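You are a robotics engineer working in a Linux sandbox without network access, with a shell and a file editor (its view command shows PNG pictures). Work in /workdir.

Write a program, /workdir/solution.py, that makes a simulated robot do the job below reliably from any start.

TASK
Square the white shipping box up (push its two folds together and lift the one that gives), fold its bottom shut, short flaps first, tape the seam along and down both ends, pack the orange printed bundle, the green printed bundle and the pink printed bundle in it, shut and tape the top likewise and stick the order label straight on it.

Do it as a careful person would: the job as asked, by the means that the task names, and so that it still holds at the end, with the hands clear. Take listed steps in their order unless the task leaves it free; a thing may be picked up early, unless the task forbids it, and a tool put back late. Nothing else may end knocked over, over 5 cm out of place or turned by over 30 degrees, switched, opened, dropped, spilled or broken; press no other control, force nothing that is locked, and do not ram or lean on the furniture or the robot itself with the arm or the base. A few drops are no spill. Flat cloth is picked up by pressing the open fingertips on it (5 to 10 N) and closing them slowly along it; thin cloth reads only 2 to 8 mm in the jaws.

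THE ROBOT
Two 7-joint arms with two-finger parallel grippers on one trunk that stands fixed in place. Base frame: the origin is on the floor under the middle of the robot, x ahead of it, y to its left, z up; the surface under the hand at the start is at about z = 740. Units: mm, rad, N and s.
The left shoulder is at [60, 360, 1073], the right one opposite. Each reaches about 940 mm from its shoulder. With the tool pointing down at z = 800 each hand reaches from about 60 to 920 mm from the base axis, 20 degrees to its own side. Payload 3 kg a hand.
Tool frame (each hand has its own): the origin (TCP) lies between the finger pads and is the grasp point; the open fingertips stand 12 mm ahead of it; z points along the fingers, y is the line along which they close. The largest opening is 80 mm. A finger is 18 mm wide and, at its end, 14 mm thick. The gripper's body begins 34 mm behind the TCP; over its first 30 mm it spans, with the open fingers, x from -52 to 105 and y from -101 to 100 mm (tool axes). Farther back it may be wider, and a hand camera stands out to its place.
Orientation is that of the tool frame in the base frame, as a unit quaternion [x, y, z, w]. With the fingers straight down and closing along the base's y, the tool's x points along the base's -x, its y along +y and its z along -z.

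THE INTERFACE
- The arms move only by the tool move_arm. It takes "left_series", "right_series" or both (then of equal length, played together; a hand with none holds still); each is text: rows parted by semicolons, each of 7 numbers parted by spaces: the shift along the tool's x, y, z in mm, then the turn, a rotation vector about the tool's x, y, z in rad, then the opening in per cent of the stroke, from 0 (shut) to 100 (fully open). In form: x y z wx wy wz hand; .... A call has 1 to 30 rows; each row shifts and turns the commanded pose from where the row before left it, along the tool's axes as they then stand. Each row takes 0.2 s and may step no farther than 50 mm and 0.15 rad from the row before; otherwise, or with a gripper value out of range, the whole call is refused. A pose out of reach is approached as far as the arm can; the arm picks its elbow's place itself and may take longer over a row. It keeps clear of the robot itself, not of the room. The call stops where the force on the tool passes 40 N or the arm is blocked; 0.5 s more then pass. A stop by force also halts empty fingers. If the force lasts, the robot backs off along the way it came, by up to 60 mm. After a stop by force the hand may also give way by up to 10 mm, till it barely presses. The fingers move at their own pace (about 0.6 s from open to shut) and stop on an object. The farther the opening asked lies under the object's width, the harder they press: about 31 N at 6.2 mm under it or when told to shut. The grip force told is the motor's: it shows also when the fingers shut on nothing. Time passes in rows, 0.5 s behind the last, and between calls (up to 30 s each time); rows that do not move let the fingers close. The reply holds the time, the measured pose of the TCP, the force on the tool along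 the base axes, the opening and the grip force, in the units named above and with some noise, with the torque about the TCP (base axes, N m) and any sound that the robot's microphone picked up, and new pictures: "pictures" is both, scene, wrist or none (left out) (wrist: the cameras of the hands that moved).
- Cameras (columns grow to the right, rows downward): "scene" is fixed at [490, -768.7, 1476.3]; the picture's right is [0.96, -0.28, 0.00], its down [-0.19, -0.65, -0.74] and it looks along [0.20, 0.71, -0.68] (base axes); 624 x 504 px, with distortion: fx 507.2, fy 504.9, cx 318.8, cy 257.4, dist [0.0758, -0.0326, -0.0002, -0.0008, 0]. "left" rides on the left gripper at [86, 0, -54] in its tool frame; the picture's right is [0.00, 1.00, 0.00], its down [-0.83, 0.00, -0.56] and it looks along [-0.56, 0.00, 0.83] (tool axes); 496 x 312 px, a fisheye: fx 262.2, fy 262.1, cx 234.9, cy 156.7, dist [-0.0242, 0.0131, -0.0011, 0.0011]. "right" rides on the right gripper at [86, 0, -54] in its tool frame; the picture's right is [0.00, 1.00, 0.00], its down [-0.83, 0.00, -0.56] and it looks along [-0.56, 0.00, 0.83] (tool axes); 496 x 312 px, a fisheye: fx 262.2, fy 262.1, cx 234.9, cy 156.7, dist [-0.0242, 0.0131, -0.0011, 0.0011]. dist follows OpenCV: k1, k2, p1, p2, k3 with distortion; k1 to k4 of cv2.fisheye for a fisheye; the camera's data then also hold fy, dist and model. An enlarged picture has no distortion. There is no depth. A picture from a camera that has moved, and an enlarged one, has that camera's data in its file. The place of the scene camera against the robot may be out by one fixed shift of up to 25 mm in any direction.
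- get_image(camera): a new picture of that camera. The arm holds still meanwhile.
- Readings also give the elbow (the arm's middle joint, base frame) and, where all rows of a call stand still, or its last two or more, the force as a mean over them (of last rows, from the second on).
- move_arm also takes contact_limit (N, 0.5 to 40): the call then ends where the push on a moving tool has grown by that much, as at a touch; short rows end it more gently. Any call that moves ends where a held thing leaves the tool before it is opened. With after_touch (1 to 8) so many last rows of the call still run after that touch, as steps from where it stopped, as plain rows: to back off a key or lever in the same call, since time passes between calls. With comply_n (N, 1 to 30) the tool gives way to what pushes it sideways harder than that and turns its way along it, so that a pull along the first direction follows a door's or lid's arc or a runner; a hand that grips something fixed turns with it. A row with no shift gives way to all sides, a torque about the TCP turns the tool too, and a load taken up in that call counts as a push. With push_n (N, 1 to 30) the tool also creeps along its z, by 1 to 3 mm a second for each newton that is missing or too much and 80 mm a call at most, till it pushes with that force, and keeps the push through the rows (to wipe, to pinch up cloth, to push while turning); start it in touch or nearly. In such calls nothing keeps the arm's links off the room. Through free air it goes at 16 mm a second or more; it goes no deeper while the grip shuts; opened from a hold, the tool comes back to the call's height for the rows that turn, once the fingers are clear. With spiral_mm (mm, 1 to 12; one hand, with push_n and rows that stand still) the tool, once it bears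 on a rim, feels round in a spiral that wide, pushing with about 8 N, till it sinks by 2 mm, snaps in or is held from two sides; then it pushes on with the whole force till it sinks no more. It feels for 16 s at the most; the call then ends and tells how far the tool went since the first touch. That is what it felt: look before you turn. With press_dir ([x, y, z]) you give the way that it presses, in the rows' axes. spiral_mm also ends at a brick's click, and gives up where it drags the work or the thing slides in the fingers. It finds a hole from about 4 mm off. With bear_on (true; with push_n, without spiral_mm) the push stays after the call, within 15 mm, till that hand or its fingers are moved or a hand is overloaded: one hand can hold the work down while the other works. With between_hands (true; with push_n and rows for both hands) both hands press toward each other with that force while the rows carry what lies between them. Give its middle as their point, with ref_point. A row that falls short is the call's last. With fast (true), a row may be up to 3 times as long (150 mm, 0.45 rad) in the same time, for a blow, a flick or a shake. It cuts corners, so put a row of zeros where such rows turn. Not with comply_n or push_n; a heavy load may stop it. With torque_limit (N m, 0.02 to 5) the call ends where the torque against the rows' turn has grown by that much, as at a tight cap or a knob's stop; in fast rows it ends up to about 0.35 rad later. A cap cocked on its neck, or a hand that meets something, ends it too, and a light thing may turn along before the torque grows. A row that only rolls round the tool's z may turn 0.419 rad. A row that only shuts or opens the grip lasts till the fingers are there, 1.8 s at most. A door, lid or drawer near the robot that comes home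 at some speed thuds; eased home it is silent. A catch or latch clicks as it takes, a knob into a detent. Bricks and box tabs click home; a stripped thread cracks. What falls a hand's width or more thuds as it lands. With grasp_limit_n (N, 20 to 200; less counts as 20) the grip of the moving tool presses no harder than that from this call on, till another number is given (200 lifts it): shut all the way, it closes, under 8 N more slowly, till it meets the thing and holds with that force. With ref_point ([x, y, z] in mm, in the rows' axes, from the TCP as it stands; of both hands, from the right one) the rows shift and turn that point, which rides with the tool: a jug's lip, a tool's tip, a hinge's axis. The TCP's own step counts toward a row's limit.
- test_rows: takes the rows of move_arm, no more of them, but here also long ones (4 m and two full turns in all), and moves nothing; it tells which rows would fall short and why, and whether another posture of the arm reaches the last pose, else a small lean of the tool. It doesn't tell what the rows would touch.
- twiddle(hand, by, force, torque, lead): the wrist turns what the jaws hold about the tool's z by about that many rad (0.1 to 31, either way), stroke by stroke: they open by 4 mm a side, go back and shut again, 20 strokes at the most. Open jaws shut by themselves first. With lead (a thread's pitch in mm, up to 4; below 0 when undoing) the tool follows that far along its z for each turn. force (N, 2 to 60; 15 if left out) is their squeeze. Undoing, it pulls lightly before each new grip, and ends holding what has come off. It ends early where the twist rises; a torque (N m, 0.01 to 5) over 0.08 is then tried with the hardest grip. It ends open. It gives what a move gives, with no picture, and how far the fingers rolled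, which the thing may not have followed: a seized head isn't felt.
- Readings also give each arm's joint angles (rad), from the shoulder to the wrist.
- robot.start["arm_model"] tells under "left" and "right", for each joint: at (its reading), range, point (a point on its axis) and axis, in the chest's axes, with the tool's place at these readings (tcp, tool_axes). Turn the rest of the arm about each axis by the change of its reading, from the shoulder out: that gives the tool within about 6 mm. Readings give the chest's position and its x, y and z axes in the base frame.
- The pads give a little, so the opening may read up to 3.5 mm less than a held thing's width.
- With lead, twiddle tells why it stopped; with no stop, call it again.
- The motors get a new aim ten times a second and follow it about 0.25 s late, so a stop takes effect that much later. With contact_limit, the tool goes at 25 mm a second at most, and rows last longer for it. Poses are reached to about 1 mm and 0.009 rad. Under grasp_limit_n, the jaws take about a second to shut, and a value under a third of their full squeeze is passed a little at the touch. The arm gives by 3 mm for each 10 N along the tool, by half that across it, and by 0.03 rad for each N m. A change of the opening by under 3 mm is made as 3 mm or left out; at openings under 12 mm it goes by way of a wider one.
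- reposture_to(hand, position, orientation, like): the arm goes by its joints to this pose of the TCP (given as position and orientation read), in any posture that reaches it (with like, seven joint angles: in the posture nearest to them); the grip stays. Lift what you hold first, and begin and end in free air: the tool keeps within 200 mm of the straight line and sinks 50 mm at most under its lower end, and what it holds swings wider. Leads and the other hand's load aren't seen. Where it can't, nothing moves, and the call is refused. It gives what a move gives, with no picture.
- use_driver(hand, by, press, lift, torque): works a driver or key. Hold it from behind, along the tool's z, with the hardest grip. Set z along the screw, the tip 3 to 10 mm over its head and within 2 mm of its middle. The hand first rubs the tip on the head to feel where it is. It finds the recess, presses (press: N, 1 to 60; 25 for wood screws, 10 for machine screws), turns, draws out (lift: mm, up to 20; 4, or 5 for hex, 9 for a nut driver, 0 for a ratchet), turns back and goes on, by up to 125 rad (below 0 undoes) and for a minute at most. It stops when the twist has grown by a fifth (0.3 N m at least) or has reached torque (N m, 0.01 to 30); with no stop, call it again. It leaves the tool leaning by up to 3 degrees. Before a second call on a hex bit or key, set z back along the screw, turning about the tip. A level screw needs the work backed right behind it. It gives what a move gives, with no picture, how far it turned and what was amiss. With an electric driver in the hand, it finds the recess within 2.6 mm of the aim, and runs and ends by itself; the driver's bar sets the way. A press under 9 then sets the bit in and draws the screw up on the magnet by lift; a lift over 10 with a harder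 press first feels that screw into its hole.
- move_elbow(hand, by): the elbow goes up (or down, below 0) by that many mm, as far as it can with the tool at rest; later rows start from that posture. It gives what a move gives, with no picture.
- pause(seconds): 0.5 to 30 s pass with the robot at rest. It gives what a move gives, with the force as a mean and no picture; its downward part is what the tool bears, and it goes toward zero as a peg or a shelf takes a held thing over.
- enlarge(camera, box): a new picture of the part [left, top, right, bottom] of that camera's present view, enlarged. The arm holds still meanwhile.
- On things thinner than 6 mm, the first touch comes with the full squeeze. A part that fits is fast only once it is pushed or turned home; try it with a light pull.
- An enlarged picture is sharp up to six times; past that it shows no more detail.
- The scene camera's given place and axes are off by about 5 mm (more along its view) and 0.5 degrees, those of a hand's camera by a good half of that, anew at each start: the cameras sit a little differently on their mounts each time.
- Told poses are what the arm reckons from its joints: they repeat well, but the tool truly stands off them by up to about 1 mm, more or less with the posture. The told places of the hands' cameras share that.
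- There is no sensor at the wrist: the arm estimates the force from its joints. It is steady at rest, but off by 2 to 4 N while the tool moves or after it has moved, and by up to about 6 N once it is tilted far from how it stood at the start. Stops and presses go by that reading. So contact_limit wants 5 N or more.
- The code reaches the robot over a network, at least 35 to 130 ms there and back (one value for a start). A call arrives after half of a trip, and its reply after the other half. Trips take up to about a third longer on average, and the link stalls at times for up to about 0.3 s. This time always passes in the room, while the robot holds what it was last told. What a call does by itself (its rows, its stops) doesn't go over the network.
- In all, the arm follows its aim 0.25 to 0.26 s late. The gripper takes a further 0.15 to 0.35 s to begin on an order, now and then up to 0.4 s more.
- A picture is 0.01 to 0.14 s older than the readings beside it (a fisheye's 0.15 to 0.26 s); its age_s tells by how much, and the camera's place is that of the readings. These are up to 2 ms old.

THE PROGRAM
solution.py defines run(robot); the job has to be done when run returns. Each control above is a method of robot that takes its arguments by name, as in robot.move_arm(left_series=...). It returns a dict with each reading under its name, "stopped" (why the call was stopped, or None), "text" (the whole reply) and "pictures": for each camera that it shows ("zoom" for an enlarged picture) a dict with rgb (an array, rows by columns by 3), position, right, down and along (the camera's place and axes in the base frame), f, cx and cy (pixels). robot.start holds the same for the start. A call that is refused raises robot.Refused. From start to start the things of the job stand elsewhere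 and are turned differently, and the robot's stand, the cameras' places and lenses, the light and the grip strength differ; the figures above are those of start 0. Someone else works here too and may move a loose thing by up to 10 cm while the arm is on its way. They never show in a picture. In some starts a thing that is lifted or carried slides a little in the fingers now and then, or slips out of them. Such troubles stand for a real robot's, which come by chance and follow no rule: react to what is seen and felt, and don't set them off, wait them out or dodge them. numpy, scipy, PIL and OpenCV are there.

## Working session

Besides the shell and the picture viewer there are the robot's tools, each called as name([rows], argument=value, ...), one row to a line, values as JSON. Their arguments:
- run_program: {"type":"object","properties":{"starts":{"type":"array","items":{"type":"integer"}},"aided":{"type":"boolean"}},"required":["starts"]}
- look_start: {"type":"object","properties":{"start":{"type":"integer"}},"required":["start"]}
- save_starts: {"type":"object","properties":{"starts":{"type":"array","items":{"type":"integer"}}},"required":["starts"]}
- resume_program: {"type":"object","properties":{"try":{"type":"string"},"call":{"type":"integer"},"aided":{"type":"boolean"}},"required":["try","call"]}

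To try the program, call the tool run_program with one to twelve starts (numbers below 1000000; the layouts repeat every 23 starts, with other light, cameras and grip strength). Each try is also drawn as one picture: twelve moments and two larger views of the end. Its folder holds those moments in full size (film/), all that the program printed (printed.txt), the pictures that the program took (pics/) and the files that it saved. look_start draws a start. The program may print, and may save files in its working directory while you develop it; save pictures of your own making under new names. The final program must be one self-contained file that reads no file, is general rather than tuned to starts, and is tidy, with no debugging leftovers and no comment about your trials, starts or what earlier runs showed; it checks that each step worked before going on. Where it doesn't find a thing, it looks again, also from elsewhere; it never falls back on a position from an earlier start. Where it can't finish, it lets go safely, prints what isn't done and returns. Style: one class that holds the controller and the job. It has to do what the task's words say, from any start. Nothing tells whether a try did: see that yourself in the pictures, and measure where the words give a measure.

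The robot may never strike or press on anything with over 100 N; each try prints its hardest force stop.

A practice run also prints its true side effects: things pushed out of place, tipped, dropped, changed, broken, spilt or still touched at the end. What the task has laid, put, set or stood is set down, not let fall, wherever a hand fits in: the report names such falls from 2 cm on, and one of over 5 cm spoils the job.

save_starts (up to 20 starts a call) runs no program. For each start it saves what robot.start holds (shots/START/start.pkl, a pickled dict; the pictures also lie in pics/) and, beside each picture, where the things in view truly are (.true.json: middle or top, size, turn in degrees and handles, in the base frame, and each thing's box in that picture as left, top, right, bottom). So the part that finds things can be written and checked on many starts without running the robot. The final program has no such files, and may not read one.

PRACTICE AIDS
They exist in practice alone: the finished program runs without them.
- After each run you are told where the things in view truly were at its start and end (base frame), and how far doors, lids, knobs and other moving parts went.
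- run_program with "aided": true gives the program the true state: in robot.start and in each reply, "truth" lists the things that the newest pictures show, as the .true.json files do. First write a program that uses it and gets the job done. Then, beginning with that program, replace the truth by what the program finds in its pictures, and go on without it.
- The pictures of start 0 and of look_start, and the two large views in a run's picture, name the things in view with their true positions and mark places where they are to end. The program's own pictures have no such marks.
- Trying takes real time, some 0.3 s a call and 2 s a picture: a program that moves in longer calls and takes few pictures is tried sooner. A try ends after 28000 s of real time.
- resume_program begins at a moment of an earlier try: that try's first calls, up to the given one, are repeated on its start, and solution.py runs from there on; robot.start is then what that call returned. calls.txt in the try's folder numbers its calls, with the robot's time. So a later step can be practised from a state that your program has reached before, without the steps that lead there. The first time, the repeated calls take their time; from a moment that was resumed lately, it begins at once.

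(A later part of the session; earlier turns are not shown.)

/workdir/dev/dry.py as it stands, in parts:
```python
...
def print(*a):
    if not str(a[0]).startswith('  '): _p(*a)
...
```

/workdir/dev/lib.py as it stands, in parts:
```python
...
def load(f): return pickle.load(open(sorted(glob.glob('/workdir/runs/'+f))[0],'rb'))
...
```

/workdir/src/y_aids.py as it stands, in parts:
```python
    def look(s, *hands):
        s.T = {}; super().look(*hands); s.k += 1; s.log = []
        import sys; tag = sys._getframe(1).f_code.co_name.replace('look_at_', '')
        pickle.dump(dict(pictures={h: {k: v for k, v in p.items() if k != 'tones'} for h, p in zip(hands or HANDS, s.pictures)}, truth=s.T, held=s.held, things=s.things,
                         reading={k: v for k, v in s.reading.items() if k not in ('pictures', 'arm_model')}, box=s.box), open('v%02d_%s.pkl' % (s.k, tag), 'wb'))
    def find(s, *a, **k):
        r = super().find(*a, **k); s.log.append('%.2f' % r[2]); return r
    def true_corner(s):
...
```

run_program(starts=[0,1,3,5,8,10,16], aided=true)

```text
start 0: the program crashed; ended at 305 s after 105 calls; force stops 0; side effects: order box back bottom is still touched; order box front bottom is still touched; tape gun is still touched; picture: runs/064_start0/film.png
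truly, at the start (base frame, mm): white shipping box middle [703.0, 70.0, 742.0], turned -90.0 degrees; orange printed bundle middle [728.0, 265.0, 754.0], turned 1.0 degrees; white shipping box inside top [663.0, 70.0, 823.0], turned -90.0 degrees; green printed bundle middle [734.0, 340.0, 754.0], turned -1.0 degrees; pink printed bundle middle [692.0, 502.0, 754.0], turned 147.0 degrees; order label middle [773.0, -465.0, 815.0], turned -90.0 degrees; white shipping box right bottom flap middle [621.0, -145.0, 745.0], turned to -0.0 degrees (shut 90.0, open 0.0); white shipping box right wall middle [703.0, -145.0, 745.0], turned to 2.0 degrees (shut 90.0, open 0.0); red tape gun middle [742.0, -326.0, 769.0], turned 2.0 degrees; white shipping box back bottom flap middle [617.0, -90.0, 751.0], turned to 0.0 degrees (shut 90.0, open 0.0); white shipping box back wall middle [703.0, -90.0, 751.0], turned to 178.0 degrees (shut 90.0, open 0.0); white shipping box right top flap middle [785.0, -145.0, 745.0], turned to -0.0 degrees (shut 90.0, open 0.0); white shipping box back top flap middle [789.0, -90.0, 751.0], turned to 0.0 degrees (shut 90.0, open 0.0); white shipping box left bottom flap middle [621.0, 125.0, 748.0], turned to 0.0 degrees (shut 90.0, open 0.0); label feeder middle [799.0, -465.0, 777.0], turned -90.0 degrees; white shipping box left wall middle [703.0, 125.0, 748.0], turned to 2.0 degrees (shut 90.0, open 0.0)
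truly, at the end (base frame, mm): white shipping box middle [632.0, -130.0, 866.0], turned -19.0 degrees; orange printed bundle middle [728.0, 265.0, 754.0], turned 1.0 degrees; white shipping box inside top [659.0, -53.0, 906.0], turned -19.0 degrees; green printed bundle middle [734.0, 340.0, 754.0], turned -1.0 degrees; pink printed bundle middle [692.0, 502.0, 754.0], turned 147.0 degrees; order label middle [773.0, -465.0, 815.0], turned -90.0 degrees; white shipping box left bottom flap middle [569.0, -22.0, 905.0], turned to 95.1 degrees (shut 90.0, open 0.0); red tape gun middle [887.0, -131.0, 976.0], turned 158.0 degrees; white shipping box left wall middle [531.0, -8.0, 866.0], turned to 89.0 degrees (shut 90.0, open 0.0); white shipping box front bottom flap middle [645.0, -92.0, 912.0], turned to 90.5 degrees (shut 90.0, open 0.0); white shipping box back bottom flap middle [675.0, -15.0, 912.0], turned to 90.4 degrees (shut 90.0, open 0.0); white shipping box left top flap middle [531.0, -8.0, 784.0], turned to 0.0 degrees (shut 90.0, open 0.0); white shipping box back wall middle [688.0, 24.0, 866.0], turned to 91.0 degrees (shut 90.0, open 0.0); white shipping box right bottom flap middle [751.0, -84.0, 906.0], turned to 92.7 degrees (shut 90.0, open 0.0); white shipping box right wall middle [789.0, -98.0, 866.0], turned to 89.0 degrees (shut 90.0, open 0.0); white shipping box front top flap middle [632.0, -129.0, 780.0], turned to 1.5 degrees (shut 90.0, open 0.0)
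truly, parts that move: white shipping box right bottom flap turns from 90 (shut) to 0 (open) degrees: -0 at the start, -0 to 151 on the way, 92.7 at the end; white shipping box right wall turns from 90 (shut) to 0 (open) degrees: 2 at the start, 2 to 135 on the way, 89 at the end; white shipping box back bottom flap turns from 90 (shut) to 0 (open) degrees: 0 at the start, -0.5 to 90.4 on the way, 90.4 at the end; white shipping box back wall turns from 90 (shut) to 0 (open) degrees: 178 at the start, 45 to 178 on the way, 91 at the end; white shipping box right top flap turns from 90 (shut) to 0 (open) degrees: -0 at the start, -0 to -0 on the way, -0 at the end; white shipping box back top flap turns from 90 (shut) to 0 (open) degrees: 0 at the start, 0 to 1.2 on the way, 0.2 at the end; white shipping box left bottom flap turns from 90 (shut) to 0 (open) degrees: 0 at the start, 0 to 156.2 on the way, 95.1 at the end; white shipping box left wall turns from 90 (shut) to 0 (open) degrees: 2 at the start, 2 to 135 on the way, 89 at the end
== survey 0
   search v3 0.85 0.99 0.83 0.78 0.64 e[ 0 -2  1] e[ 4 -2  0] e[-1 -1  0] e[-1 -1  0] e[ 0 -1 -1]
   flat v4 0.98 [705.4  -8.9 -90.1] d[4 2 0] c0  
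== open 11
   flat v5 0.83 [605.6 -34.5 -90. ] d[0 0 0] c0  
   sleeve v6 0.70 0.35 [606.4 -25.8 -90. ] d[ 1 -6  0] c64 65.0 
== tip 33
   upturned v7 0.61 0.33 [628.9  -7.5 -90.2] d[3 2 0] c88 89.5 
== short 48
   half shut v8 0.87 0.42 [629.6  -4.5 -90. ] d[1 3 0] c0 89.5 
== carry 56
   half shut v9 0.88 [660.  -51.2 -19.4] d[ 5 -1  1] c0 89.3 
== long 68
== tape1 77
   gun v10 1.00 [ 649. -348.    2.] 
   gun v11 1.00 [ 625. -351.    3.] 
   gun in hand #97 t299 [-1  0  0  0  0 -1] g31 [0.18, -0.24, -0.72] [-3.5 -1.7 -7.5] [ 832 -109 1136]
Traceback (most recent call last):
  File "solution.py", line 1291, in run
    try: fn(p)
         ~~^^^
  File "solution.py", line 1178, in <lambda>
    ('tape1', lambda s: (s.tape('bottom'), s.look_at_box('bottom shut'))), ('flip', lambda s: s.advance(s.turn_over, 'upright')), ('splay', lambda s: s.advance(s.spread, 'spread')),
                         ~~~~~~^^^^^^^^^^
  File "solution.py", line 960, in tape
    height = self.start_tape(end, push)
  File "solution.py", line 936, in start_tape
    self.log('far wall', stands - face, lean)
    ~~~~~~~~^^^^^^^^^^^^^^^^^^^^^^^^^^^^^^^^^
TypeError: 'list' object is not callable

start 1: the program crashed; ended at 297 s after 103 calls; force stops 0; side effects: order box back bottom is still touched; order box front bottom is still touched; tape gun is still touched; picture: runs/064_start1/film.png
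truly, at the start (base frame, mm): white shipping box middle [654.0, -73.0, 742.0], turned -96.0 degrees; orange printed bundle middle [696.0, 145.0, 754.0], turned 5.0 degrees; white shipping box inside top [615.0, -69.0, 823.0], turned -96.0 degrees; green printed bundle middle [728.0, 234.0, 754.0], turned -3.0 degrees; pink printed bundle middle [723.0, 315.0, 754.0], turned 6.0 degrees; order label middle [711.0, -589.0, 815.0], turned -100.0 degrees; white shipping box back bottom flap middle [552.0, -223.0, 751.0], turned to 0.0 degrees (shut 90.0, open 0.0); white shipping box back wall middle [638.0, -232.0, 751.0], turned to 178.0 degrees (shut 90.0, open 0.0); white shipping box right bottom flap middle [550.0, -278.0, 745.0], turned to -0.0 degrees (shut 90.0, open 0.0); white shipping box right wall middle [632.0, -287.0, 745.0], turned to 2.0 degrees (shut 90.0, open 0.0); white shipping box back top flap middle [724.0, -241.0, 751.0], turned to 0.0 degrees (shut 90.0, open 0.0); white shipping box front bottom flap middle [569.0, -64.0, 742.0], turned to 0.0 degrees (shut 90.0, open 0.0); white shipping box right top flap middle [714.0, -295.0, 745.0], turned to -0.0 degrees (shut 90.0, open 0.0); white shipping box left bottom flap middle [578.0, -10.0, 748.0], turned to 0.0 degrees (shut 90.0, open 0.0); white shipping box left wall middle [660.0, -18.0, 748.0], turned to 2.0 degrees (shut 90.0, open 0.0); white shipping box front top flap middle [740.0, -82.0, 742.0], turned to 0.0 degrees (shut 90.0, open 0.0)
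truly, at the end (base frame, mm): white shipping box middle [632.0, -206.0, 866.0], turned -19.0 degrees; orange printed bundle middle [696.0, 145.0, 754.0], turned 5.0 degrees; white shipping box inside top [659.0, -129.0, 906.0], turned -19.0 degrees; green printed bundle middle [728.0, 234.0, 754.0], turned -3.0 degrees; pink printed bundle middle [723.0, 315.0, 754.0], turned 6.0 degrees; order label middle [711.0, -589.0, 815.0], turned -100.0 degrees; white shipping box left bottom flap middle [569.0, -97.0, 905.0], turned to 93.9 degrees (shut 90.0, open 0.0); white shipping box left wall middle [530.0, -83.0, 866.0], turned to 89.6 degrees (shut 90.0, open 0.0); red tape gun middle [887.0, -207.0, 974.0], turned 154.0 degrees; white shipping box front bottom flap middle [645.0, -168.0, 912.0], turned to 90.5 degrees (shut 90.0, open 0.0); white shipping box back bottom flap middle [674.0, -91.0, 912.0], turned to 90.5 degrees (shut 90.0, open 0.0); white shipping box left top flap middle [531.0, -83.0, 784.0], turned to 0.0 degrees (shut 90.0, open 0.0); white shipping box back wall middle [687.0, -52.0, 867.0], turned to 90.4 degrees (shut 90.0, open 0.0); white shipping box right bottom flap middle [750.0, -161.0, 906.0], turned to 93.3 degrees (shut 90.0, open 0.0); white shipping box right wall middle [788.0, -175.0, 867.0], turned to 89.6 degrees (shut 90.0, open 0.0); white shipping box front top flap middle [632.0, -205.0, 780.0], turned to 2.1 degrees (shut 90.0, open 0.0)
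truly, parts that move: white shipping box back bottom flap turns from 90 (shut) to 0 (open) degrees: 0 at the start, 0 to 90.5 on the way, 90.5 at the end; white shipping box back wall turns from 90 (shut) to 0 (open) degrees: 178 at the start, 45 to 178 on the way, 90.4 at the end; white shipping box right bottom flap turns from 90 (shut) to 0 (open) degrees: -0 at the start, -0 to 153.3 on the way, 93.3 at the end; white shipping box right wall turns from 90 (shut) to 0 (open) degrees: 2 at the start, 2 to 135 on the way, 89.6 at the end; white shipping box back top flap turns from 90 (shut) to 0 (open) degrees: 0 at the start, -0.9 to 0.6 on the way, -0.8 at the end; white shipping box front bottom flap turns from 90 (shut) to 0 (open) degrees: 0 at the start, 0 to 90.5 on the way, 90.5 at the end; white shipping box right top flap turns from 90 (shut) to 0 (open) degrees: -0 at the start, -0 to -0 on the way, -0 at the end; white shipping box left bottom flap turns from 90 (shut) to 0 (open) degrees: 0 at the start, 0 to 154.2 on the way, 93.9 at the end
== survey 0
   search v3 0.91 1.00 0.85 0.75 0.60 [ 699. -424.   -2.] e[ 0  2 -1] e[-2  0  0] e[-3  0  0] e[-2  0  0]
   flat v4 0.97 [ 645.6 -151.5  -95.9] d[ 0  0 -1] c0  
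== open 11
   flat v5 0.80 [ 605.1 -149.5  -90.1] d[1 0 0] c0  
   sleeve v6 0.76 0.42 [ 606.4 -141.3  -90.1] d[ 1 -7  0] c64 64.7 
== tip 33
   upturned v7 0.74 0.35 [624.9 -81.3 -89.8] d[0 0 0] c90 89.5 
== short 48
   half shut v8 0.81 0.51 [624.9 -77.5 -89.6] d[0 4 0] c0 89.7 
== carry 56
   half shut v9 0.92 [ 657.5 -127.8  -19.4] d[ 2 -1  1] c0 89.8 
== long 68
== tape1 77
   gun v10 1.00 [ 700. -424.   -2.] 
   gun v11 1.00 [ 701. -416.   -2.] 
   gun in hand #97 t292 [ 2  0  2  2 -1 -1] g24 [0.04, 0.01, 0.14] [-0.3 -1.2 -2.6] [ 830 -186 1136]
Traceback (most recent call last):
  File "solution.py", line 1291, in run
    try: fn(p)
         ~~^^^
  File "solution.py", line 1178, in <lambda>
    ('tape1', lambda s: (s.tape('bottom'), s.look_at_box('bottom shut'))), ('flip', lambda s: s.advance(s.turn_over, 'upright')), ('splay', lambda s: s.advance(s.spread, 'spread')),
                         ~~~~~~^^^^^^^^^^
  File "solution.py", line 960, in tape
    height = self.start_tape(end, push)
  File "solution.py", line 936, in start_tape
    self.log('far wall', stands - face, lean)
    ~~~~~~~~^^^^^^^^^^^^^^^^^^^^^^^^^^^^^^^^^
TypeError: 'list' object is not callable

start 3: the program crashed; ended at 301 s after 103 calls; force stops 0; side effects: order box back bottom is still touched; order box front bottom is still touched; tape gun is still touched; picture: runs/064_start3/film.png
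truly, at the start (base frame, mm): white shipping box middle [673.0, 49.0, 742.0], turned -89.0 degrees; orange printed bundle middle [853.0, -87.0, 754.0], turned -90.0 degrees; white shipping box inside top [633.0, 48.0, 823.0], turned -89.0 degrees; green printed bundle middle [749.0, 271.0, 754.0], turned -165.0 degrees; pink printed bundle middle [842.0, 438.0, 754.0], turned -11.0 degrees; order label middle [691.0, -555.0, 815.0], turned -67.0 degrees; white shipping box back bottom flap middle [589.0, -112.0, 751.0], turned to 0.0 degrees (shut 90.0, open 0.0); white shipping box back wall middle [675.0, -111.0, 751.0], turned to 178.0 degrees (shut 90.0, open 0.0); red tape gun middle [742.0, -357.0, 769.0], turned -1.0 degrees; white shipping box back top flap middle [762.0, -110.0, 751.0], turned to 0.0 degrees (shut 90.0, open 0.0); white shipping box front bottom flap middle [586.0, 48.0, 742.0], turned to 0.0 degrees (shut 90.0, open 0.0); label feeder middle [715.0, -545.0, 777.0], turned -67.0 degrees; white shipping box front top flap middle [759.0, 50.0, 742.0], turned to 0.0 degrees (shut 90.0, open 0.0); white shipping box left bottom flap middle [589.0, 103.0, 748.0], turned to 0.0 degrees (shut 90.0, open 0.0); white shipping box left wall middle [672.0, 104.0, 748.0], turned to 2.0 degrees (shut 90.0, open 0.0); white shipping box left top flap middle [754.0, 105.0, 748.0], turned to 0.0 degrees (shut 90.0, open 0.0)
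truly, at the end (base frame, mm): white shipping box middle [626.0, -129.0, 866.0], turned -20.0 degrees; orange printed bundle middle [853.0, -87.0, 754.0], turned -90.0 degrees; white shipping box inside top [653.0, -52.0, 906.0], turned -20.0 degrees; green printed bundle middle [749.0, 271.0, 754.0], turned -165.0 degrees; pink printed bundle middle [842.0, 438.0, 754.0], turned -11.0 degrees; order label middle [691.0, -555.0, 815.0], turned -67.0 degrees; white shipping box left bottom flap middle [564.0, -21.0, 906.0], turned to 92.5 degrees (shut 90.0, open 0.0); white shipping box left wall middle [526.0, -7.0, 866.0], turned to 88.4 degrees (shut 90.0, open 0.0); red tape gun middle [885.0, -134.0, 969.0], turned 160.0 degrees; white shipping box front bottom flap middle [639.0, -91.0, 912.0], turned to 90.4 degrees (shut 90.0, open 0.0); white shipping box back bottom flap middle [671.0, -14.0, 912.0], turned to 90.4 degrees (shut 90.0, open 0.0); white shipping box left top flap middle [526.0, -7.0, 784.0], turned to -0.0 degrees (shut 90.0, open 0.0); white shipping box back wall middle [685.0, 24.0, 866.0], turned to 91.6 degrees (shut 90.0, open 0.0); white shipping box right bottom flap middle [746.0, -84.0, 907.0], turned to 91.9 degrees (shut 90.0, open 0.0); white shipping box right wall middle [784.0, -98.0, 867.0], turned to 88.4 degrees (shut 90.0, open 0.0); white shipping box back top flap middle [685.0, 24.0, 780.0], turned to 0.4 degrees (shut 90.0, open 0.0)
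truly, parts that move: white shipping box back bottom flap turns from 90 (shut) to 0 (open) degrees: 0 at the start, -0.5 to 90.4 on the way, 90.4 at the end; white shipping box back wall turns from 90 (shut) to 0 (open) degrees: 178 at the start, 45 to 178 on the way, 91.6 at the end; white shipping box back top flap turns from 90 (shut) to 0 (open) degrees: 0 at the start, 0 to 1.1 on the way, 0.4 at the end; white shipping box front bottom flap turns from 90 (shut) to 0 (open) degrees: 0 at the start, -0.1 to 90.4 on the way, 90.4 at the end; white shipping box front top flap turns from 90 (shut) to 0 (open) degrees: 0 at the start, 0 to 1.4 on the way, 1.2 at the end; white shipping box left bottom flap turns from 90 (shut) to 0 (open) degrees: 0 at the start, 0 to 152.2 on the way, 92.5 at the end; white shipping box left wall turns from 90 (shut) to 0 (open) degrees: 2 at the start, 2 to 135 on the way, 88.4 at the end; white shipping box left top flap turns from 90 (shut) to 0 (open) degrees: 0 at the start, 0 to 0 on the way, -0 at the end
== survey 0
   search v3 0.88 0.99 0.77 0.81 0.47 e[-3 -1  0] e[-2  0  0] e[-2 -2 -1] e[ 0 -3 -1] e[ 0 -4  0]
   flat v4 0.92 [672.8 -31.5 -89.2] d[-1  3 -1] c0  
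== open 11
   flat v5 0.79 [606.4 -55.  -89.6] d[2 0 0] c0  
   sleeve v6 0.66 0.39 [606.3 -49.3 -89.8] d[ 0 -9  0] c78 79.6 
== tip 33
   upturned v7 0.74 0.35 [625.9 -10.  -90.6] d[ 1  0 -1] c91 90.8 
== short 48
   half shut v8 0.97 0.54 [626.4 -11.2 -90.9] d[ 0 -1  0] c0 89.6 
== carry 56
   half shut v9 0.86 [652.5 -50.  -19.8] d[-2  0  0] c0 89.2 
== long 68
== tape1 77
   gun v10 1.00 [ 645. -373.   -1.] 
   gun v11 1.00 [ 646. -360.   -1.] 
   gun in hand #94 t293 [ 2  0  2  3 -1  1] g33 [0.34, -0.11, 0.38] [ 3.5 -1.8 -6.5] [ 758 -190 1148]
   gun in hand #97 t295 [ 2  0  1  2 -1  1] g33 [0.45, -0.17, 0.37] [ 3.2 -2.2 -7.3] [ 824 -109 1136]
Traceback (most recent call last):
  File "solution.py", line 1291, in run
    try: fn(p)
         ~~^^^
  File "solution.py", line 1178, in <lambda>
    ('tape1', lambda s: (s.tape('bottom'), s.look_at_box('bottom shut'))), ('flip', lambda s: s.advance(s.turn_over, 'upright')), ('splay', lambda s: s.advance(s.spread, 'spread')),
                         ~~~~~~^^^^^^^^^^
  File "solution.py", line 960, in tape
    height = self.start_tape(end, push)
  File "solution.py", line 936, in start_tape
    self.log('far wall', stands - face, lean)
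    ~~~~~~~~^^^^^^^^^^^^^^^^^^^^^^^^^^^^^^^^^
TypeError: 'list' object is not callable

start 5: the program crashed; ended at 290 s after 97 calls; force stops 0; side effects: order box back bottom is still touched; order box front bottom is still touched; tape gun is still touched; picture: runs/064_start5/film.png
truly, at the start (base frame, mm): white shipping box middle [680.0, 23.0, 742.0], turned -74.0 degrees; orange printed bundle middle [897.0, 216.0, 754.0], turned 180.0 degrees; white shipping box inside top [642.0, 12.0, 823.0], turned -74.0 degrees; green printed bundle middle [805.0, 300.0, 754.0], turned 4.0 degrees; pink printed bundle middle [834.0, 398.0, 754.0], turned 165.0 degrees; order label middle [875.0, -541.0, 815.0], turned -110.0 degrees; white shipping box back bottom flap middle [641.0, -154.0, 751.0], turned to 0.0 degrees (shut 90.0, open 0.0); white shipping box front bottom flap middle [597.0, 0.0, 742.0], turned to 0.0 degrees (shut 90.0, open 0.0); white shipping box back wall middle [724.0, -130.0, 751.0], turned to 178.0 degrees (shut 90.0, open 0.0); white shipping box left wall middle [664.0, 76.0, 748.0], turned to 2.0 degrees (shut 90.0, open 0.0); white shipping box left bottom flap middle [585.0, 54.0, 748.0], turned to 0.0 degrees (shut 90.0, open 0.0); white shipping box left top flap middle [744.0, 99.0, 748.0], turned to 0.0 degrees (shut 90.0, open 0.0); white shipping box front top flap middle [763.0, 47.0, 742.0], turned to 0.0 degrees (shut 90.0, open 0.0); white shipping box back top flap middle [807.0, -106.0, 751.0], turned to 0.0 degrees (shut 90.0, open 0.0); red tape gun middle [773.0, -357.0, 769.0], turned 2.0 degrees
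truly, at the end (base frame, mm): white shipping box middle [666.0, -131.0, 866.0], turned -19.0 degrees; orange printed bundle middle [897.0, 216.0, 754.0], turned 180.0 degrees; white shipping box inside top [693.0, -54.0, 906.0], turned -19.0 degrees; green printed bundle middle [805.0, 300.0, 754.0], turned 4.0 degrees; pink printed bundle middle [834.0, 398.0, 754.0], turned 165.0 degrees; order label middle [875.0, -541.0, 815.0], turned -110.0 degrees; white shipping box left bottom flap middle [603.0, -24.0, 906.0], turned to 92.5 degrees (shut 90.0, open 0.0); red tape gun middle [899.0, -128.0, 998.0], turned 150.0 degrees; white shipping box left wall middle [565.0, -10.0, 866.0], turned to 88.7 degrees (shut 90.0, open 0.0); white shipping box front bottom flap middle [679.0, -93.0, 912.0], turned to 90.2 degrees (shut 90.0, open 0.0); white shipping box back bottom flap middle [709.0, -16.0, 912.0], turned to 90.4 degrees (shut 90.0, open 0.0); white shipping box left top flap middle [565.0, -10.0, 784.0], turned to 0.0 degrees (shut 90.0, open 0.0); white shipping box back wall middle [722.0, 23.0, 866.0], turned to 91.3 degrees (shut 90.0, open 0.0); white shipping box right bottom flap middle [786.0, -84.0, 907.0], turned to 91.7 degrees (shut 90.0, open 0.0); white shipping box right wall middle [824.0, -98.0, 867.0], turned to 88.7 degrees (shut 90.0, open 0.0); white shipping box back top flap middle [722.0, 23.0, 780.0], turned to -0.4 degrees (shut 90.0, open 0.0)
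truly, parts that move: white shipping box back bottom flap turns from 90 (shut) to 0 (open) degrees: 0 at the start, -0.3 to 90.4 on the way, 90.4 at the end; white shipping box front bottom flap turns from 90 (shut) to 0 (open) degrees: 0 at the start, -0.4 to 90.4 on the way, 90.2 at the end; white shipping box back wall turns from 90 (shut) to 0 (open) degrees: 178 at the start, 45 to 178 on the way, 91.3 at the end; white shipping box left wall turns from 90 (shut) to 0 (open) degrees: 2 at the start, 2 to 135 on the way, 88.7 at the end; white shipping box left bottom flap turns from 90 (shut) to 0 (open) degrees: 0 at the start, 0 to 152.3 on the way, 92.5 at the end; white shipping box left top flap turns from 90 (shut) to 0 (open) degrees: 0 at the start, 0 to 0 on the way, 0 at the end; white shipping box front top flap turns from 90 (shut) to 0 (open) degrees: 0 at the start, 0 to 2.4 on the way, 2.1 at the end; white shipping box back top flap turns from 90 (shut) to 0 (open) degrees: 0 at the start, -0.5 to 0.5 on the way, -0.4 at the end
== survey 0
   search v3 0.79 0.57 0.54 0.57 0.46 [ 682. -381.    2.] e[-1 -3 -2] e[-5  1  0] e[-4  0  1] e[-4 -1  0]
   flat v4 0.99 [702.2 -50.5 -73.9] d[ 2  5 -1] c0  
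== open 11
   flat v5 0.84 [657.8 -50.  -89.8] d[2 0 0] c0  
   sleeve v6 0.64 0.38 [658.4 -46.  -89.8] d[  1 -11   0] c78 76.2 
== tip 33
   upturned v7 0.71 0.31 [678.5  -7.5 -89.8] d[2 2 0] c90 90.3 
== short 48
   half shut v8 0.96 0.52 [678.   -4.2 -89.8] d[0 3 0] c0 90.0 
== carry 56
   half shut v9 0.92 [693.2 -55.5 -19.2] d[4 0 1] c0 89.3 
== long 68
== tape1 77
   gun v10 1.00 [ 680. -379.    2.] 
   gun in hand #88 t284 [ 1  0  3  2 -1  0] g28 [0.02, -0.02, 0.18] [-0.8 -1.1 -2.7] [ 866 -113 1136]
   gun in hand #89 t284 [ 1  0  3  2 -1  0] g28 [0.02, -0.02, 0.18] [-0.8 -1.1 -2.7] [ 866 -113 1136]
Traceback (most recent call last):
  File "solution.py", line 1291, in run
    try: fn(p)
         ~~^^^
  File "solution.py", line 1178, in <lambda>
    ('tape1', lambda s: (s.tape('bottom'), s.look_at_box('bottom shut'))), ('flip', lambda s: s.advance(s.turn_over, 'upright')), ('splay', lambda s: s.advance(s.spread, 'spread')),
                         ~~~~~~^^^^^^^^^^
  File "solution.py", line 960, in tape
    height = self.start_tape(end, push)
  File "solution.py", line 936, in start_tape
    self.log('far wall', stands - face, lean)
    ~~~~~~~~^^^^^^^^^^^^^^^^^^^^^^^^^^^^^^^^^
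TypeError: 'list' object is not callable

start 8: the program crashed; ended at 300 s after 97 calls; force stops 0; side effects: order box back bottom is still touched; order box front bottom is still touched; tape gun is still touched; picture: runs/064_start8/film.png
truly, at the start (base frame, mm): white shipping box middle [703.0, 70.0, 742.0], turned -90.0 degrees; orange printed bundle middle [714.0, 252.0, 754.0], turned -3.0 degrees; white shipping box inside top [663.0, 70.0, 823.0], turned -90.0 degrees; green printed bundle middle [603.0, 434.0, 754.0], turned 99.0 degrees; pink printed bundle middle [801.0, 433.0, 754.0], turned -82.0 degrees; order label middle [695.0, -482.0, 815.0], turned -95.0 degrees; white shipping box back bottom flap middle [617.0, -90.0, 751.0], turned to 0.0 degrees (shut 90.0, open 0.0); white shipping box right bottom flap middle [621.0, -145.0, 745.0], turned to -0.0 degrees (shut 90.0, open 0.0); white shipping box front bottom flap middle [617.0, 70.0, 742.0], turned to 0.0 degrees (shut 90.0, open 0.0); white shipping box back wall middle [703.0, -90.0, 751.0], turned to 178.0 degrees (shut 90.0, open 0.0); white shipping box left bottom flap middle [621.0, 125.0, 748.0], turned to 0.0 degrees (shut 90.0, open 0.0); white shipping box right wall middle [703.0, -145.0, 745.0], turned to 2.0 degrees (shut 90.0, open 0.0); white shipping box left wall middle [703.0, 125.0, 748.0], turned to 2.0 degrees (shut 90.0, open 0.0); white shipping box back top flap middle [789.0, -90.0, 751.0], turned to 0.0 degrees (shut 90.0, open 0.0); red tape gun middle [732.0, -285.0, 769.0], turned 0.0 degrees; white shipping box front top flap middle [789.0, 70.0, 742.0], turned to 0.0 degrees (shut 90.0, open 0.0)
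truly, at the end (base frame, mm): white shipping box middle [624.0, -130.0, 866.0], turned -19.0 degrees; orange printed bundle middle [714.0, 252.0, 754.0], turned -3.0 degrees; white shipping box inside top [650.0, -53.0, 906.0], turned -19.0 degrees; green printed bundle middle [603.0, 434.0, 754.0], turned 99.0 degrees; pink printed bundle middle [801.0, 433.0, 754.0], turned -82.0 degrees; order label middle [695.0, -482.0, 815.0], turned -95.0 degrees; white shipping box left bottom flap middle [561.0, -23.0, 907.0], turned to 91.6 degrees (shut 90.0, open 0.0); white shipping box left wall middle [523.0, -9.0, 866.0], turned to 88.5 degrees (shut 90.0, open 0.0); red tape gun middle [883.0, -133.0, 969.0], turned 156.0 degrees; white shipping box front bottom flap middle [637.0, -92.0, 912.0], turned to 90.4 degrees (shut 90.0, open 0.0); white shipping box back bottom flap middle [667.0, -15.0, 912.0], turned to 90.4 degrees (shut 90.0, open 0.0); white shipping box left top flap middle [523.0, -9.0, 784.0], turned to 0.0 degrees (shut 90.0, open 0.0); white shipping box back wall middle [681.0, 23.0, 866.0], turned to 91.5 degrees (shut 90.0, open 0.0); white shipping box right wall middle [781.0, -98.0, 866.0], turned to 88.5 degrees (shut 90.0, open 0.0); white shipping box right bottom flap middle [743.0, -84.0, 906.0], turned to 93.7 degrees (shut 90.0, open 0.0); white shipping box front top flap middle [624.0, -129.0, 780.0], turned to 1.9 degrees (shut 90.0, open 0.0)
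truly, parts that move: white shipping box back bottom flap turns from 90 (shut) to 0 (open) degrees: 0 at the start, -0.4 to 90.4 on the way, 90.4 at the end; white shipping box right bottom flap turns from 90 (shut) to 0 (open) degrees: -0 at the start, -0 to 154 on the way, 93.7 at the end; white shipping box front bottom flap turns from 90 (shut) to 0 (open) degrees: 0 at the start, 0 to 90.4 on the way, 90.4 at the end; white shipping box back wall turns from 90 (shut) to 0 (open) degrees: 178 at the start, 45 to 178 on the way, 91.5 at the end; white shipping box left bottom flap turns from 90 (shut) to 0 (open) degrees: 0 at the start, 0 to 150.7 on the way, 91.6 at the end; white shipping box right wall turns from 90 (shut) to 0 (open) degrees: 2 at the start, 2 to 135 on the way, 88.5 at the end; white shipping box left wall turns from 90 (shut) to 0 (open) degrees: 2 at the start, 2 to 135 on the way, 88.5 at the end; white shipping box back top flap turns from 90 (shut) to 0 (open) degrees: 0 at the start, -0.3 to 0.8 on the way, -0.2 at the end
== survey 0
   search v3 0.87 1.00 0.81 0.81 0.47 e[-4 -1  1] e[-3 -2  0] e[-1 -2 -1] e[ 0 -2  0] e[-1 -2  0]
   flat v4 0.88 [703.1 -12.6 -90.3] d[ 2  0 -1] c0  
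== open 11
   flat v5 0.79 [604.5  -8.8 -90. ] d[0 1 0] c0  
   sleeve v6 0.69 0.39 [603.2  -1.2 -90. ] d[-1 -8  0] c64 64.0 
== tip 33
   upturned v7 0.62 0.32 [622.  -10.5 -90. ] d[-2  0  0] c91 89.6 
== short 48
   half shut v8 0.85 0.38 [622.  -13.5 -90. ] d[ 0 -3  0] c0 89.4 
== carry 56
   half shut v9 0.92 [651.8 -51.2 -19.4] d[-3 -1  1] c0 89.4 
== long 68
== tape1 77
   gun v10 1.00 [ 636. -303.    0.] 
   gun in hand #86 t290 [3 0 3 5 0 0] g21 [0.11, -0.11, -0.12] [-1.6 -0.6 -5.3] [ 757 -189 1148]
   gun in hand #89 t292 [4 0 3 4 0 0] g21 [0.21, -0.12, -0.13] [-2.2 -0.3 -5.7] [ 824 -109 1136]
Traceback (most recent call last):
  File "solution.py", line 1291, in run
    try: fn(p)
         ~~^^^
  File "solution.py", line 1178, in <lambda>
    ('tape1', lambda s: (s.tape('bottom'), s.look_at_box('bottom shut'))), ('flip', lambda s: s.advance(s.turn_over, 'upright')), ('splay', lambda s: s.advance(s.spread, 'spread')),
                         ~~~~~~^^^^^^^^^^
  File "solution.py", line 960, in tape
    height = self.start_tape(end, push)
  File "solution.py", line 936, in start_tape
    self.log('far wall', stands - face, lean)
    ~~~~~~~~^^^^^^^^^^^^^^^^^^^^^^^^^^^^^^^^^
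TypeError: 'list' object is not callable

start 10: the program crashed; ended at 322 s after 114 calls; force stops 0; side effects: order box back bottom is still touched; order box front bottom is still touched; tape gun is still touched; picture: runs/064_start10/film.png
truly, at the start (base frame, mm): orange printed bundle middle [744.0, 346.0, 754.0], turned -174.0 degrees; white shipping box inside top [689.0, 150.0, 823.0], turned -99.0 degrees; green printed bundle middle [785.0, 444.0, 754.0], turned -1.0 degrees; pink printed bundle middle [719.0, 562.0, 754.0], turned 160.0 degrees; order label middle [756.0, -412.0, 815.0], turned -81.0 degrees; white shipping box back bottom flap middle [617.0, -1.0, 751.0], turned to 0.0 degrees (shut 90.0, open 0.0); white shipping box back wall middle [702.0, -15.0, 751.0], turned to 178.0 degrees (shut 90.0, open 0.0); white shipping box back top flap middle [787.0, -28.0, 751.0], turned to 0.0 degrees (shut 90.0, open 0.0); red tape gun middle [779.0, -245.0, 769.0], turned 5.0 degrees; white shipping box front bottom flap middle [642.0, 157.0, 742.0], turned to 0.0 degrees (shut 90.0, open 0.0); white shipping box left bottom flap middle [655.0, 211.0, 748.0], turned to 0.0 degrees (shut 90.0, open 0.0)
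truly, at the end (base frame, mm): white shipping box middle [634.0, -100.0, 867.0], turned -16.0 degrees; orange printed bundle middle [744.0, 346.0, 754.0], turned -174.0 degrees; white shipping box inside top [656.0, -22.0, 907.0], turned -16.0 degrees; green printed bundle middle [785.0, 444.0, 754.0], turned -1.0 degrees; pink printed bundle middle [719.0, 562.0, 754.0], turned 160.0 degrees; order label middle [756.0, -412.0, 815.0], turned -81.0 degrees; white shipping box left bottom flap middle [566.0, 2.0, 906.0], turned to 93.7 degrees (shut 90.0, open 0.0); white shipping box left wall middle [528.0, 15.0, 866.0], turned to 87.7 degrees (shut 90.0, open 0.0); red tape gun middle [888.0, -114.0, 968.0], turned 160.0 degrees; white shipping box front bottom flap middle [645.0, -61.0, 912.0], turned to 90.4 degrees (shut 90.0, open 0.0); white shipping box back bottom flap middle [674.0, 16.0, 912.0], turned to 90.4 degrees (shut 90.0, open 0.0); white shipping box left top flap middle [528.0, 15.0, 784.0], turned to 0.0 degrees (shut 90.0, open 0.0); white shipping box back wall middle [685.0, 55.0, 867.0], turned to 92.3 degrees (shut 90.0, open 0.0); white shipping box right wall middle [791.0, -60.0, 868.0], turned to 87.7 degrees (shut 90.0, open 0.0); white shipping box right bottom flap middle [752.0, -48.0, 907.0], turned to 93.0 degrees (shut 90.0, open 0.0); white shipping box back top flap middle [685.0, 55.0, 781.0], turned to -0.2 degrees (shut 90.0, open 0.0)
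truly, parts that move: white shipping box back bottom flap turns from 90 (shut) to 0 (open) degrees: 0 at the start, -0.4 to 90.4 on the way, 90.4 at the end; white shipping box back wall turns from 90 (shut) to 0 (open) degrees: 178 at the start, 45 to 178 on the way, 92.3 at the end; white shipping box back top flap turns from 90 (shut) to 0 (open) degrees: 0 at the start, -0.2 to 0.9 on the way, -0.2 at the end; white shipping box front bottom flap turns from 90 (shut) to 0 (open) degrees: 0 at the start, 0 to 90.5 on the way, 90.4 at the end; white shipping box left bottom flap turns from 90 (shut) to 0 (open) degrees: 0 at the start, 0 to 154 on the way, 93.7 at the end; white shipping box left wall turns from 90 (shut) to 0 (open) degrees: 2 at the start, 2 to 135 on the way, 87.7 at the end; white shipping box left top flap turns from 90 (shut) to 0 (open) degrees: 0 at the start, 0 to 0 on the way, 0 at the end; white shipping box front top flap turns from 90 (shut) to 0 (open) degrees: 0 at the start, 0 to 2.1 on the way, 0.7 at the end
== survey 0
   search v3 0.81 1.00 0.79 0.71 0.71 [ 685. -270.    6.] e[-3  1 -1] e[1 0 0] e[1 0 0] e[2 0 0]
   flat v4 0.92 [716.4  62.9 -99.5] d[ 2 -2  0] c0  
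== open 11
   flat v5 0.79 [606.6  40.8 -90. ] d[1 1 0] c0  
   flat v6 0.80 [606.6  20.8 -90.2] d[1 1 0] c0  
   sleeve v7 0.71 0.35 [605.   27.  -90.4] d[-2 -9  0] c78 79.5 
== tip 41
   upturned v8 0.61 0.29 [627.4  -6.8 -90.7] d[2 3 0] c90 90.1 
== short 56
   half shut v9 0.83 0.43 [628.1  -5.5 -90.7] d[1 1 0] c0 89.4 
== carry 64
   half shut v10 0.85 [656.8 -29.5 -20. ] d[ 2 -2  0] c0 89.6 
== long 76
== tape1 85
   gun v11 1.00 [ 685. -270.    5.] 
   gun v12 1.00 [ 682. -240.    5.] 
   gun in hand #103 t313 [ 3  0  0  4 -1  1] g38 [-0.34, 0.39, -0.09] [ 3.2  0.1 -2.7] [ 762 -170 1149]
   gun in hand #106 t315 [ 3  0  1  4 -1  1] g38 [-0.07, 0.21, -0.1] [ 0.5 -1.4 -5.1] [ 829  -90 1135]
Traceback (most recent call last):
  File "solution.py", line 1291, in run
    try: fn(p)
         ~~^^^
  File "solution.py", line 1178, in <lambda>
    ('tape1', lambda s: (s.tape('bottom'), s.look_at_box('bottom shut'))), ('flip', lambda s: s.advance(s.turn_over, 'upright')), ('splay', lambda s: s.advance(s.spread, 'spread')),
                         ~~~~~~^^^^^^^^^^
  File "solution.py", line 960, in tape
    height = self.start_tape(end, push)
  File "solution.py", line 936, in start_tape
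    self.log('far wall', stands - face, lean)
    ~~~~~~~~^^^^^^^^^^^^^^^^^^^^^^^^^^^^^^^^^
TypeError: 'list' object is not callable

start 16: the program crashed; ended at 298 s after 103 calls; force stops 0; side effects: order box back bottom is still touched; order box front bottom is still touched; tape gun is still touched; picture: runs/064_start16/film.png
truly, at the start (base frame, mm): orange printed bundle middle [783.0, 159.0, 754.0], turned 5.0 degrees; white shipping box inside top [653.0, -30.0, 823.0], turned -90.0 degrees; green printed bundle middle [763.0, 240.0, 754.0], turned 176.0 degrees; pink printed bundle middle [922.0, 374.0, 754.0], turned -167.0 degrees; order label middle [768.0, -615.0, 815.0], turned -70.0 degrees; white shipping box right bottom flap middle [611.0, -245.0, 745.0], turned to -0.0 degrees (shut 90.0, open 0.0); white shipping box back bottom flap middle [607.0, -190.0, 751.0], turned to 0.0 degrees (shut 90.0, open 0.0); white shipping box right wall middle [694.0, -245.0, 745.0], turned to 2.0 degrees (shut 90.0, open 0.0); white shipping box back wall middle [694.0, -190.0, 751.0], turned to 178.0 degrees (shut 90.0, open 0.0); white shipping box left bottom flap middle [610.0, 25.0, 748.0], turned to 0.0 degrees (shut 90.0, open 0.0); white shipping box right top flap middle [776.0, -245.0, 745.0], turned to -0.0 degrees (shut 90.0, open 0.0); white shipping box left wall middle [692.0, 25.0, 748.0], turned to 2.0 degrees (shut 90.0, open 0.0); white shipping box back top flap middle [780.0, -189.0, 751.0], turned to 0.0 degrees (shut 90.0, open 0.0); white shipping box front bottom flap middle [606.0, -30.0, 742.0], turned to 0.0 degrees (shut 90.0, open 0.0); white shipping box left top flap middle [775.0, 26.0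, 748.0], turned to 0.0 degrees (shut 90.0, open 0.0); white shipping box front top flap middle [779.0, -29.0, 742.0], turned to 0.0 degrees (shut 90.0, open 0.0)
truly, at the end (base frame, mm): white shipping box middle [664.0, -191.0, 866.0], turned -18.0 degrees; orange printed bundle middle [783.0, 159.0, 754.0], turned 5.0 degrees; white shipping box inside top [689.0, -114.0, 906.0], turned -18.0 degrees; green printed bundle middle [763.0, 240.0, 754.0], turned 176.0 degrees; pink printed bundle middle [922.0, 374.0, 754.0], turned -167.0 degrees; order label middle [768.0, -615.0, 815.0], turned -70.0 degrees; white shipping box left bottom flap middle [600.0, -86.0, 905.0], turned to 94.0 degrees (shut 90.0, open 0.0); white shipping box left wall middle [561.0, -72.0, 866.0], turned to 88.3 degrees (shut 90.0, open 0.0); red tape gun middle [901.0, -191.0, 992.0], turned 157.0 degrees; white shipping box front bottom flap middle [677.0, -153.0, 912.0], turned to 90.4 degrees (shut 90.0, open 0.0); white shipping box back bottom flap middle [706.0, -76.0, 912.0], turned to 90.4 degrees (shut 90.0, open 0.0); white shipping box left top flap middle [561.0, -72.0, 784.0], turned to 0.0 degrees (shut 90.0, open 0.0); white shipping box back wall middle [719.0, -37.0, 867.0], turned to 91.7 degrees (shut 90.0, open 0.0); white shipping box right bottom flap middle [783.0, -143.0, 907.0], turned to 92.2 degrees (shut 90.0, open 0.0); white shipping box right wall middle [822.0, -156.0, 867.0], turned to 88.3 degrees (shut 90.0, open 0.0); white shipping box front top flap middle [664.0, -191.0, 780.0], turned to 0.9 degrees (shut 90.0, open 0.0)
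truly, parts that move: white shipping box right bottom flap turns from 90 (shut) to 0 (open) degrees: -0 at the start, -0 to 151.6 on the way, 92.2 at the end; white shipping box back bottom flap turns from 90 (shut) to 0 (open) degrees: 0 at the start, -0.1 to 90.4 on the way, 90.4 at the end; white shipping box right wall turns from 90 (shut) to 0 (open) degrees: 2 at the start, 2 to 135 on the way, 88.3 at the end; white shipping box back wall turns from 90 (shut) to 0 (open) degrees: 178 at the start, 45 to 178 on the way, 91.7 at the end; white shipping box left bottom flap turns from 90 (shut) to 0 (open) degrees: 0 at the start, 0 to 154.5 on the way, 94 at the end; white shipping box right top flap turns from 90 (shut) to 0 (open) degrees: -0 at the start, -0 to -0 on the way, 0 at the end; white shipping box left wall turns from 90 (shut) to 0 (open) degrees: 2 at the start, 2 to 135 on the way, 88.3 at the end; white shipping box back top flap turns from 90 (shut) to 0 (open) degrees: 0 at the start, -0.2 to 0.8 on the way, 0.3 at the end
== survey 0
   search v3 0.88 0.98 0.82 0.81 0.40 [ 798. -445.   -5.] e[-1 -1  0] e[-2 -1  0] e[-3 -2  0] e[-6 -2 -1]
   flat v4 0.97 [ 693.4 -109.   -89.7] d[ 2  2 -1] c0  
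== open 11
   flat v5 0.81 [ 653.9 -143.8  -89.8] d[1 1 0] c0  
   sleeve v6 0.68 0.36 [ 654.5 -138.   -89.6] d[ 1 -9  0] c80 79.5 
== tip 33
   upturned v7 0.70 0.32 [674.4 -76.8 -89.3] d[2 1 0] c90 89.2 
== short 48
   half shut v8 0.90 0.48 [674.4 -74.3 -89. ] d[0 2 0] c0 89.5 
== carry 56
   half shut v9 0.89 [ 688.6 -112.8  -19.8] d[3 1 0] c0 89.2 
== long 68
== tape1 77
   gun v10 0.99 [ 800. -444.   -5.] 
   gun v11 0.99 [ 801. -421.   -5.] 
   gun in hand #94 t290 [2 0 2 3 0 1] g40 [0.54, -0.3, -0.54] [-3.  -1.6 -6.9] [ 793 -253 1148]
   gun in hand #97 t293 [3 0 2 3 0 2] g40 [0.45, -0.31, -0.62] [-3.1 -1.1 -6.2] [ 861 -172 1137]
Traceback (most recent call last):
  File "solution.py", line 1291, in run
    try: fn(p)
         ~~^^^
  File "solution.py", line 1178, in <lambda>
    ('tape1', lambda s: (s.tape('bottom'), s.look_at_box('bottom shut'))), ('flip', lambda s: s.advance(s.turn_over, 'upright')), ('splay', lambda s: s.advance(s.spread, 'spread')),
                         ~~~~~~^^^^^^^^^^
  File "solution.py", line 960, in tape
    height = self.start_tape(end, push)
  File "solution.py", line 936, in start_tape
    self.log('far wall', stands - face, lean)
    ~~~~~~~~^^^^^^^^^^^^^^^^^^^^^^^^^^^^^^^^^
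TypeError: 'list' object is not callable
```

```bash
cd /workdir/dev; sed -i 's/s\.log = \[\]/s.qs = []/; s/s\.log\.append/s.qs.append/; s/\*s\.log/*s.qs/g' ../src/y_aids.py; python3 - <<'E'
from lib import *
for i in (0,1,3,5,8,10,16):
    d=load('064_start%d/v*held_gun*'%i); T=d['truth']; t=T.get('white shipping box'); print(i,d['box'],t and (t['centre'],t['yaw']),[(k[19:],v['now']) for k,v in T.items() if 'wall' in k], d['reading']['left_contact_force'])
E
```

```text
0 [660.   -51.25 -19.4 ] ([632.0, -130.0, 866.0], -19.0) [('left wall', 89.0), ('back wall', 91.0), ('right wall', 89.0)] [-1.8, 1.8, 14.5]
1 [ 657.5  -127.75  -19.4 ] ([632.0, -206.0, 866.0], -19.0) [('left wall', 89.6), ('back wall', 90.4), ('right wall', 89.6)] [-1.6, 1.1, 13.0]
3 [652.5  -50.   -19.76] ([626.0, -129.0, 866.0], -20.0) [('left wall', 88.4), ('back wall', 91.6)] [-4.0, 2.3, 15.1]
5 [693.25 -55.5  -19.16] ([666.0, -131.0, 866.0], -19.0) [('left wall', 88.7), ('back wall', 91.3)] [-0.9, 0.0, 9.4]
8 [651.75 -51.25 -19.4 ] ([624.0, -130.0, 866.0], -19.0) [('left wall', 88.5), ('back wall', 91.5), ('right wall', 88.5)] [-1.9, 2.2, 15.6]
10 [656.75 -29.5  -20.  ] ([634.0, -101.0, 867.0], -16.0) [('left wall', 87.7), ('back wall', 92.3)] [-0.4, -0.7, 12.1]
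16 [ 688.6  -112.75  -19.76] ([664.0, -191.0, 866.0], -18.0) [('left wall', 88.3), ('back wall', 91.7), ('right wall', 88.3)] [-1.8, -1.5, 14.3]
```

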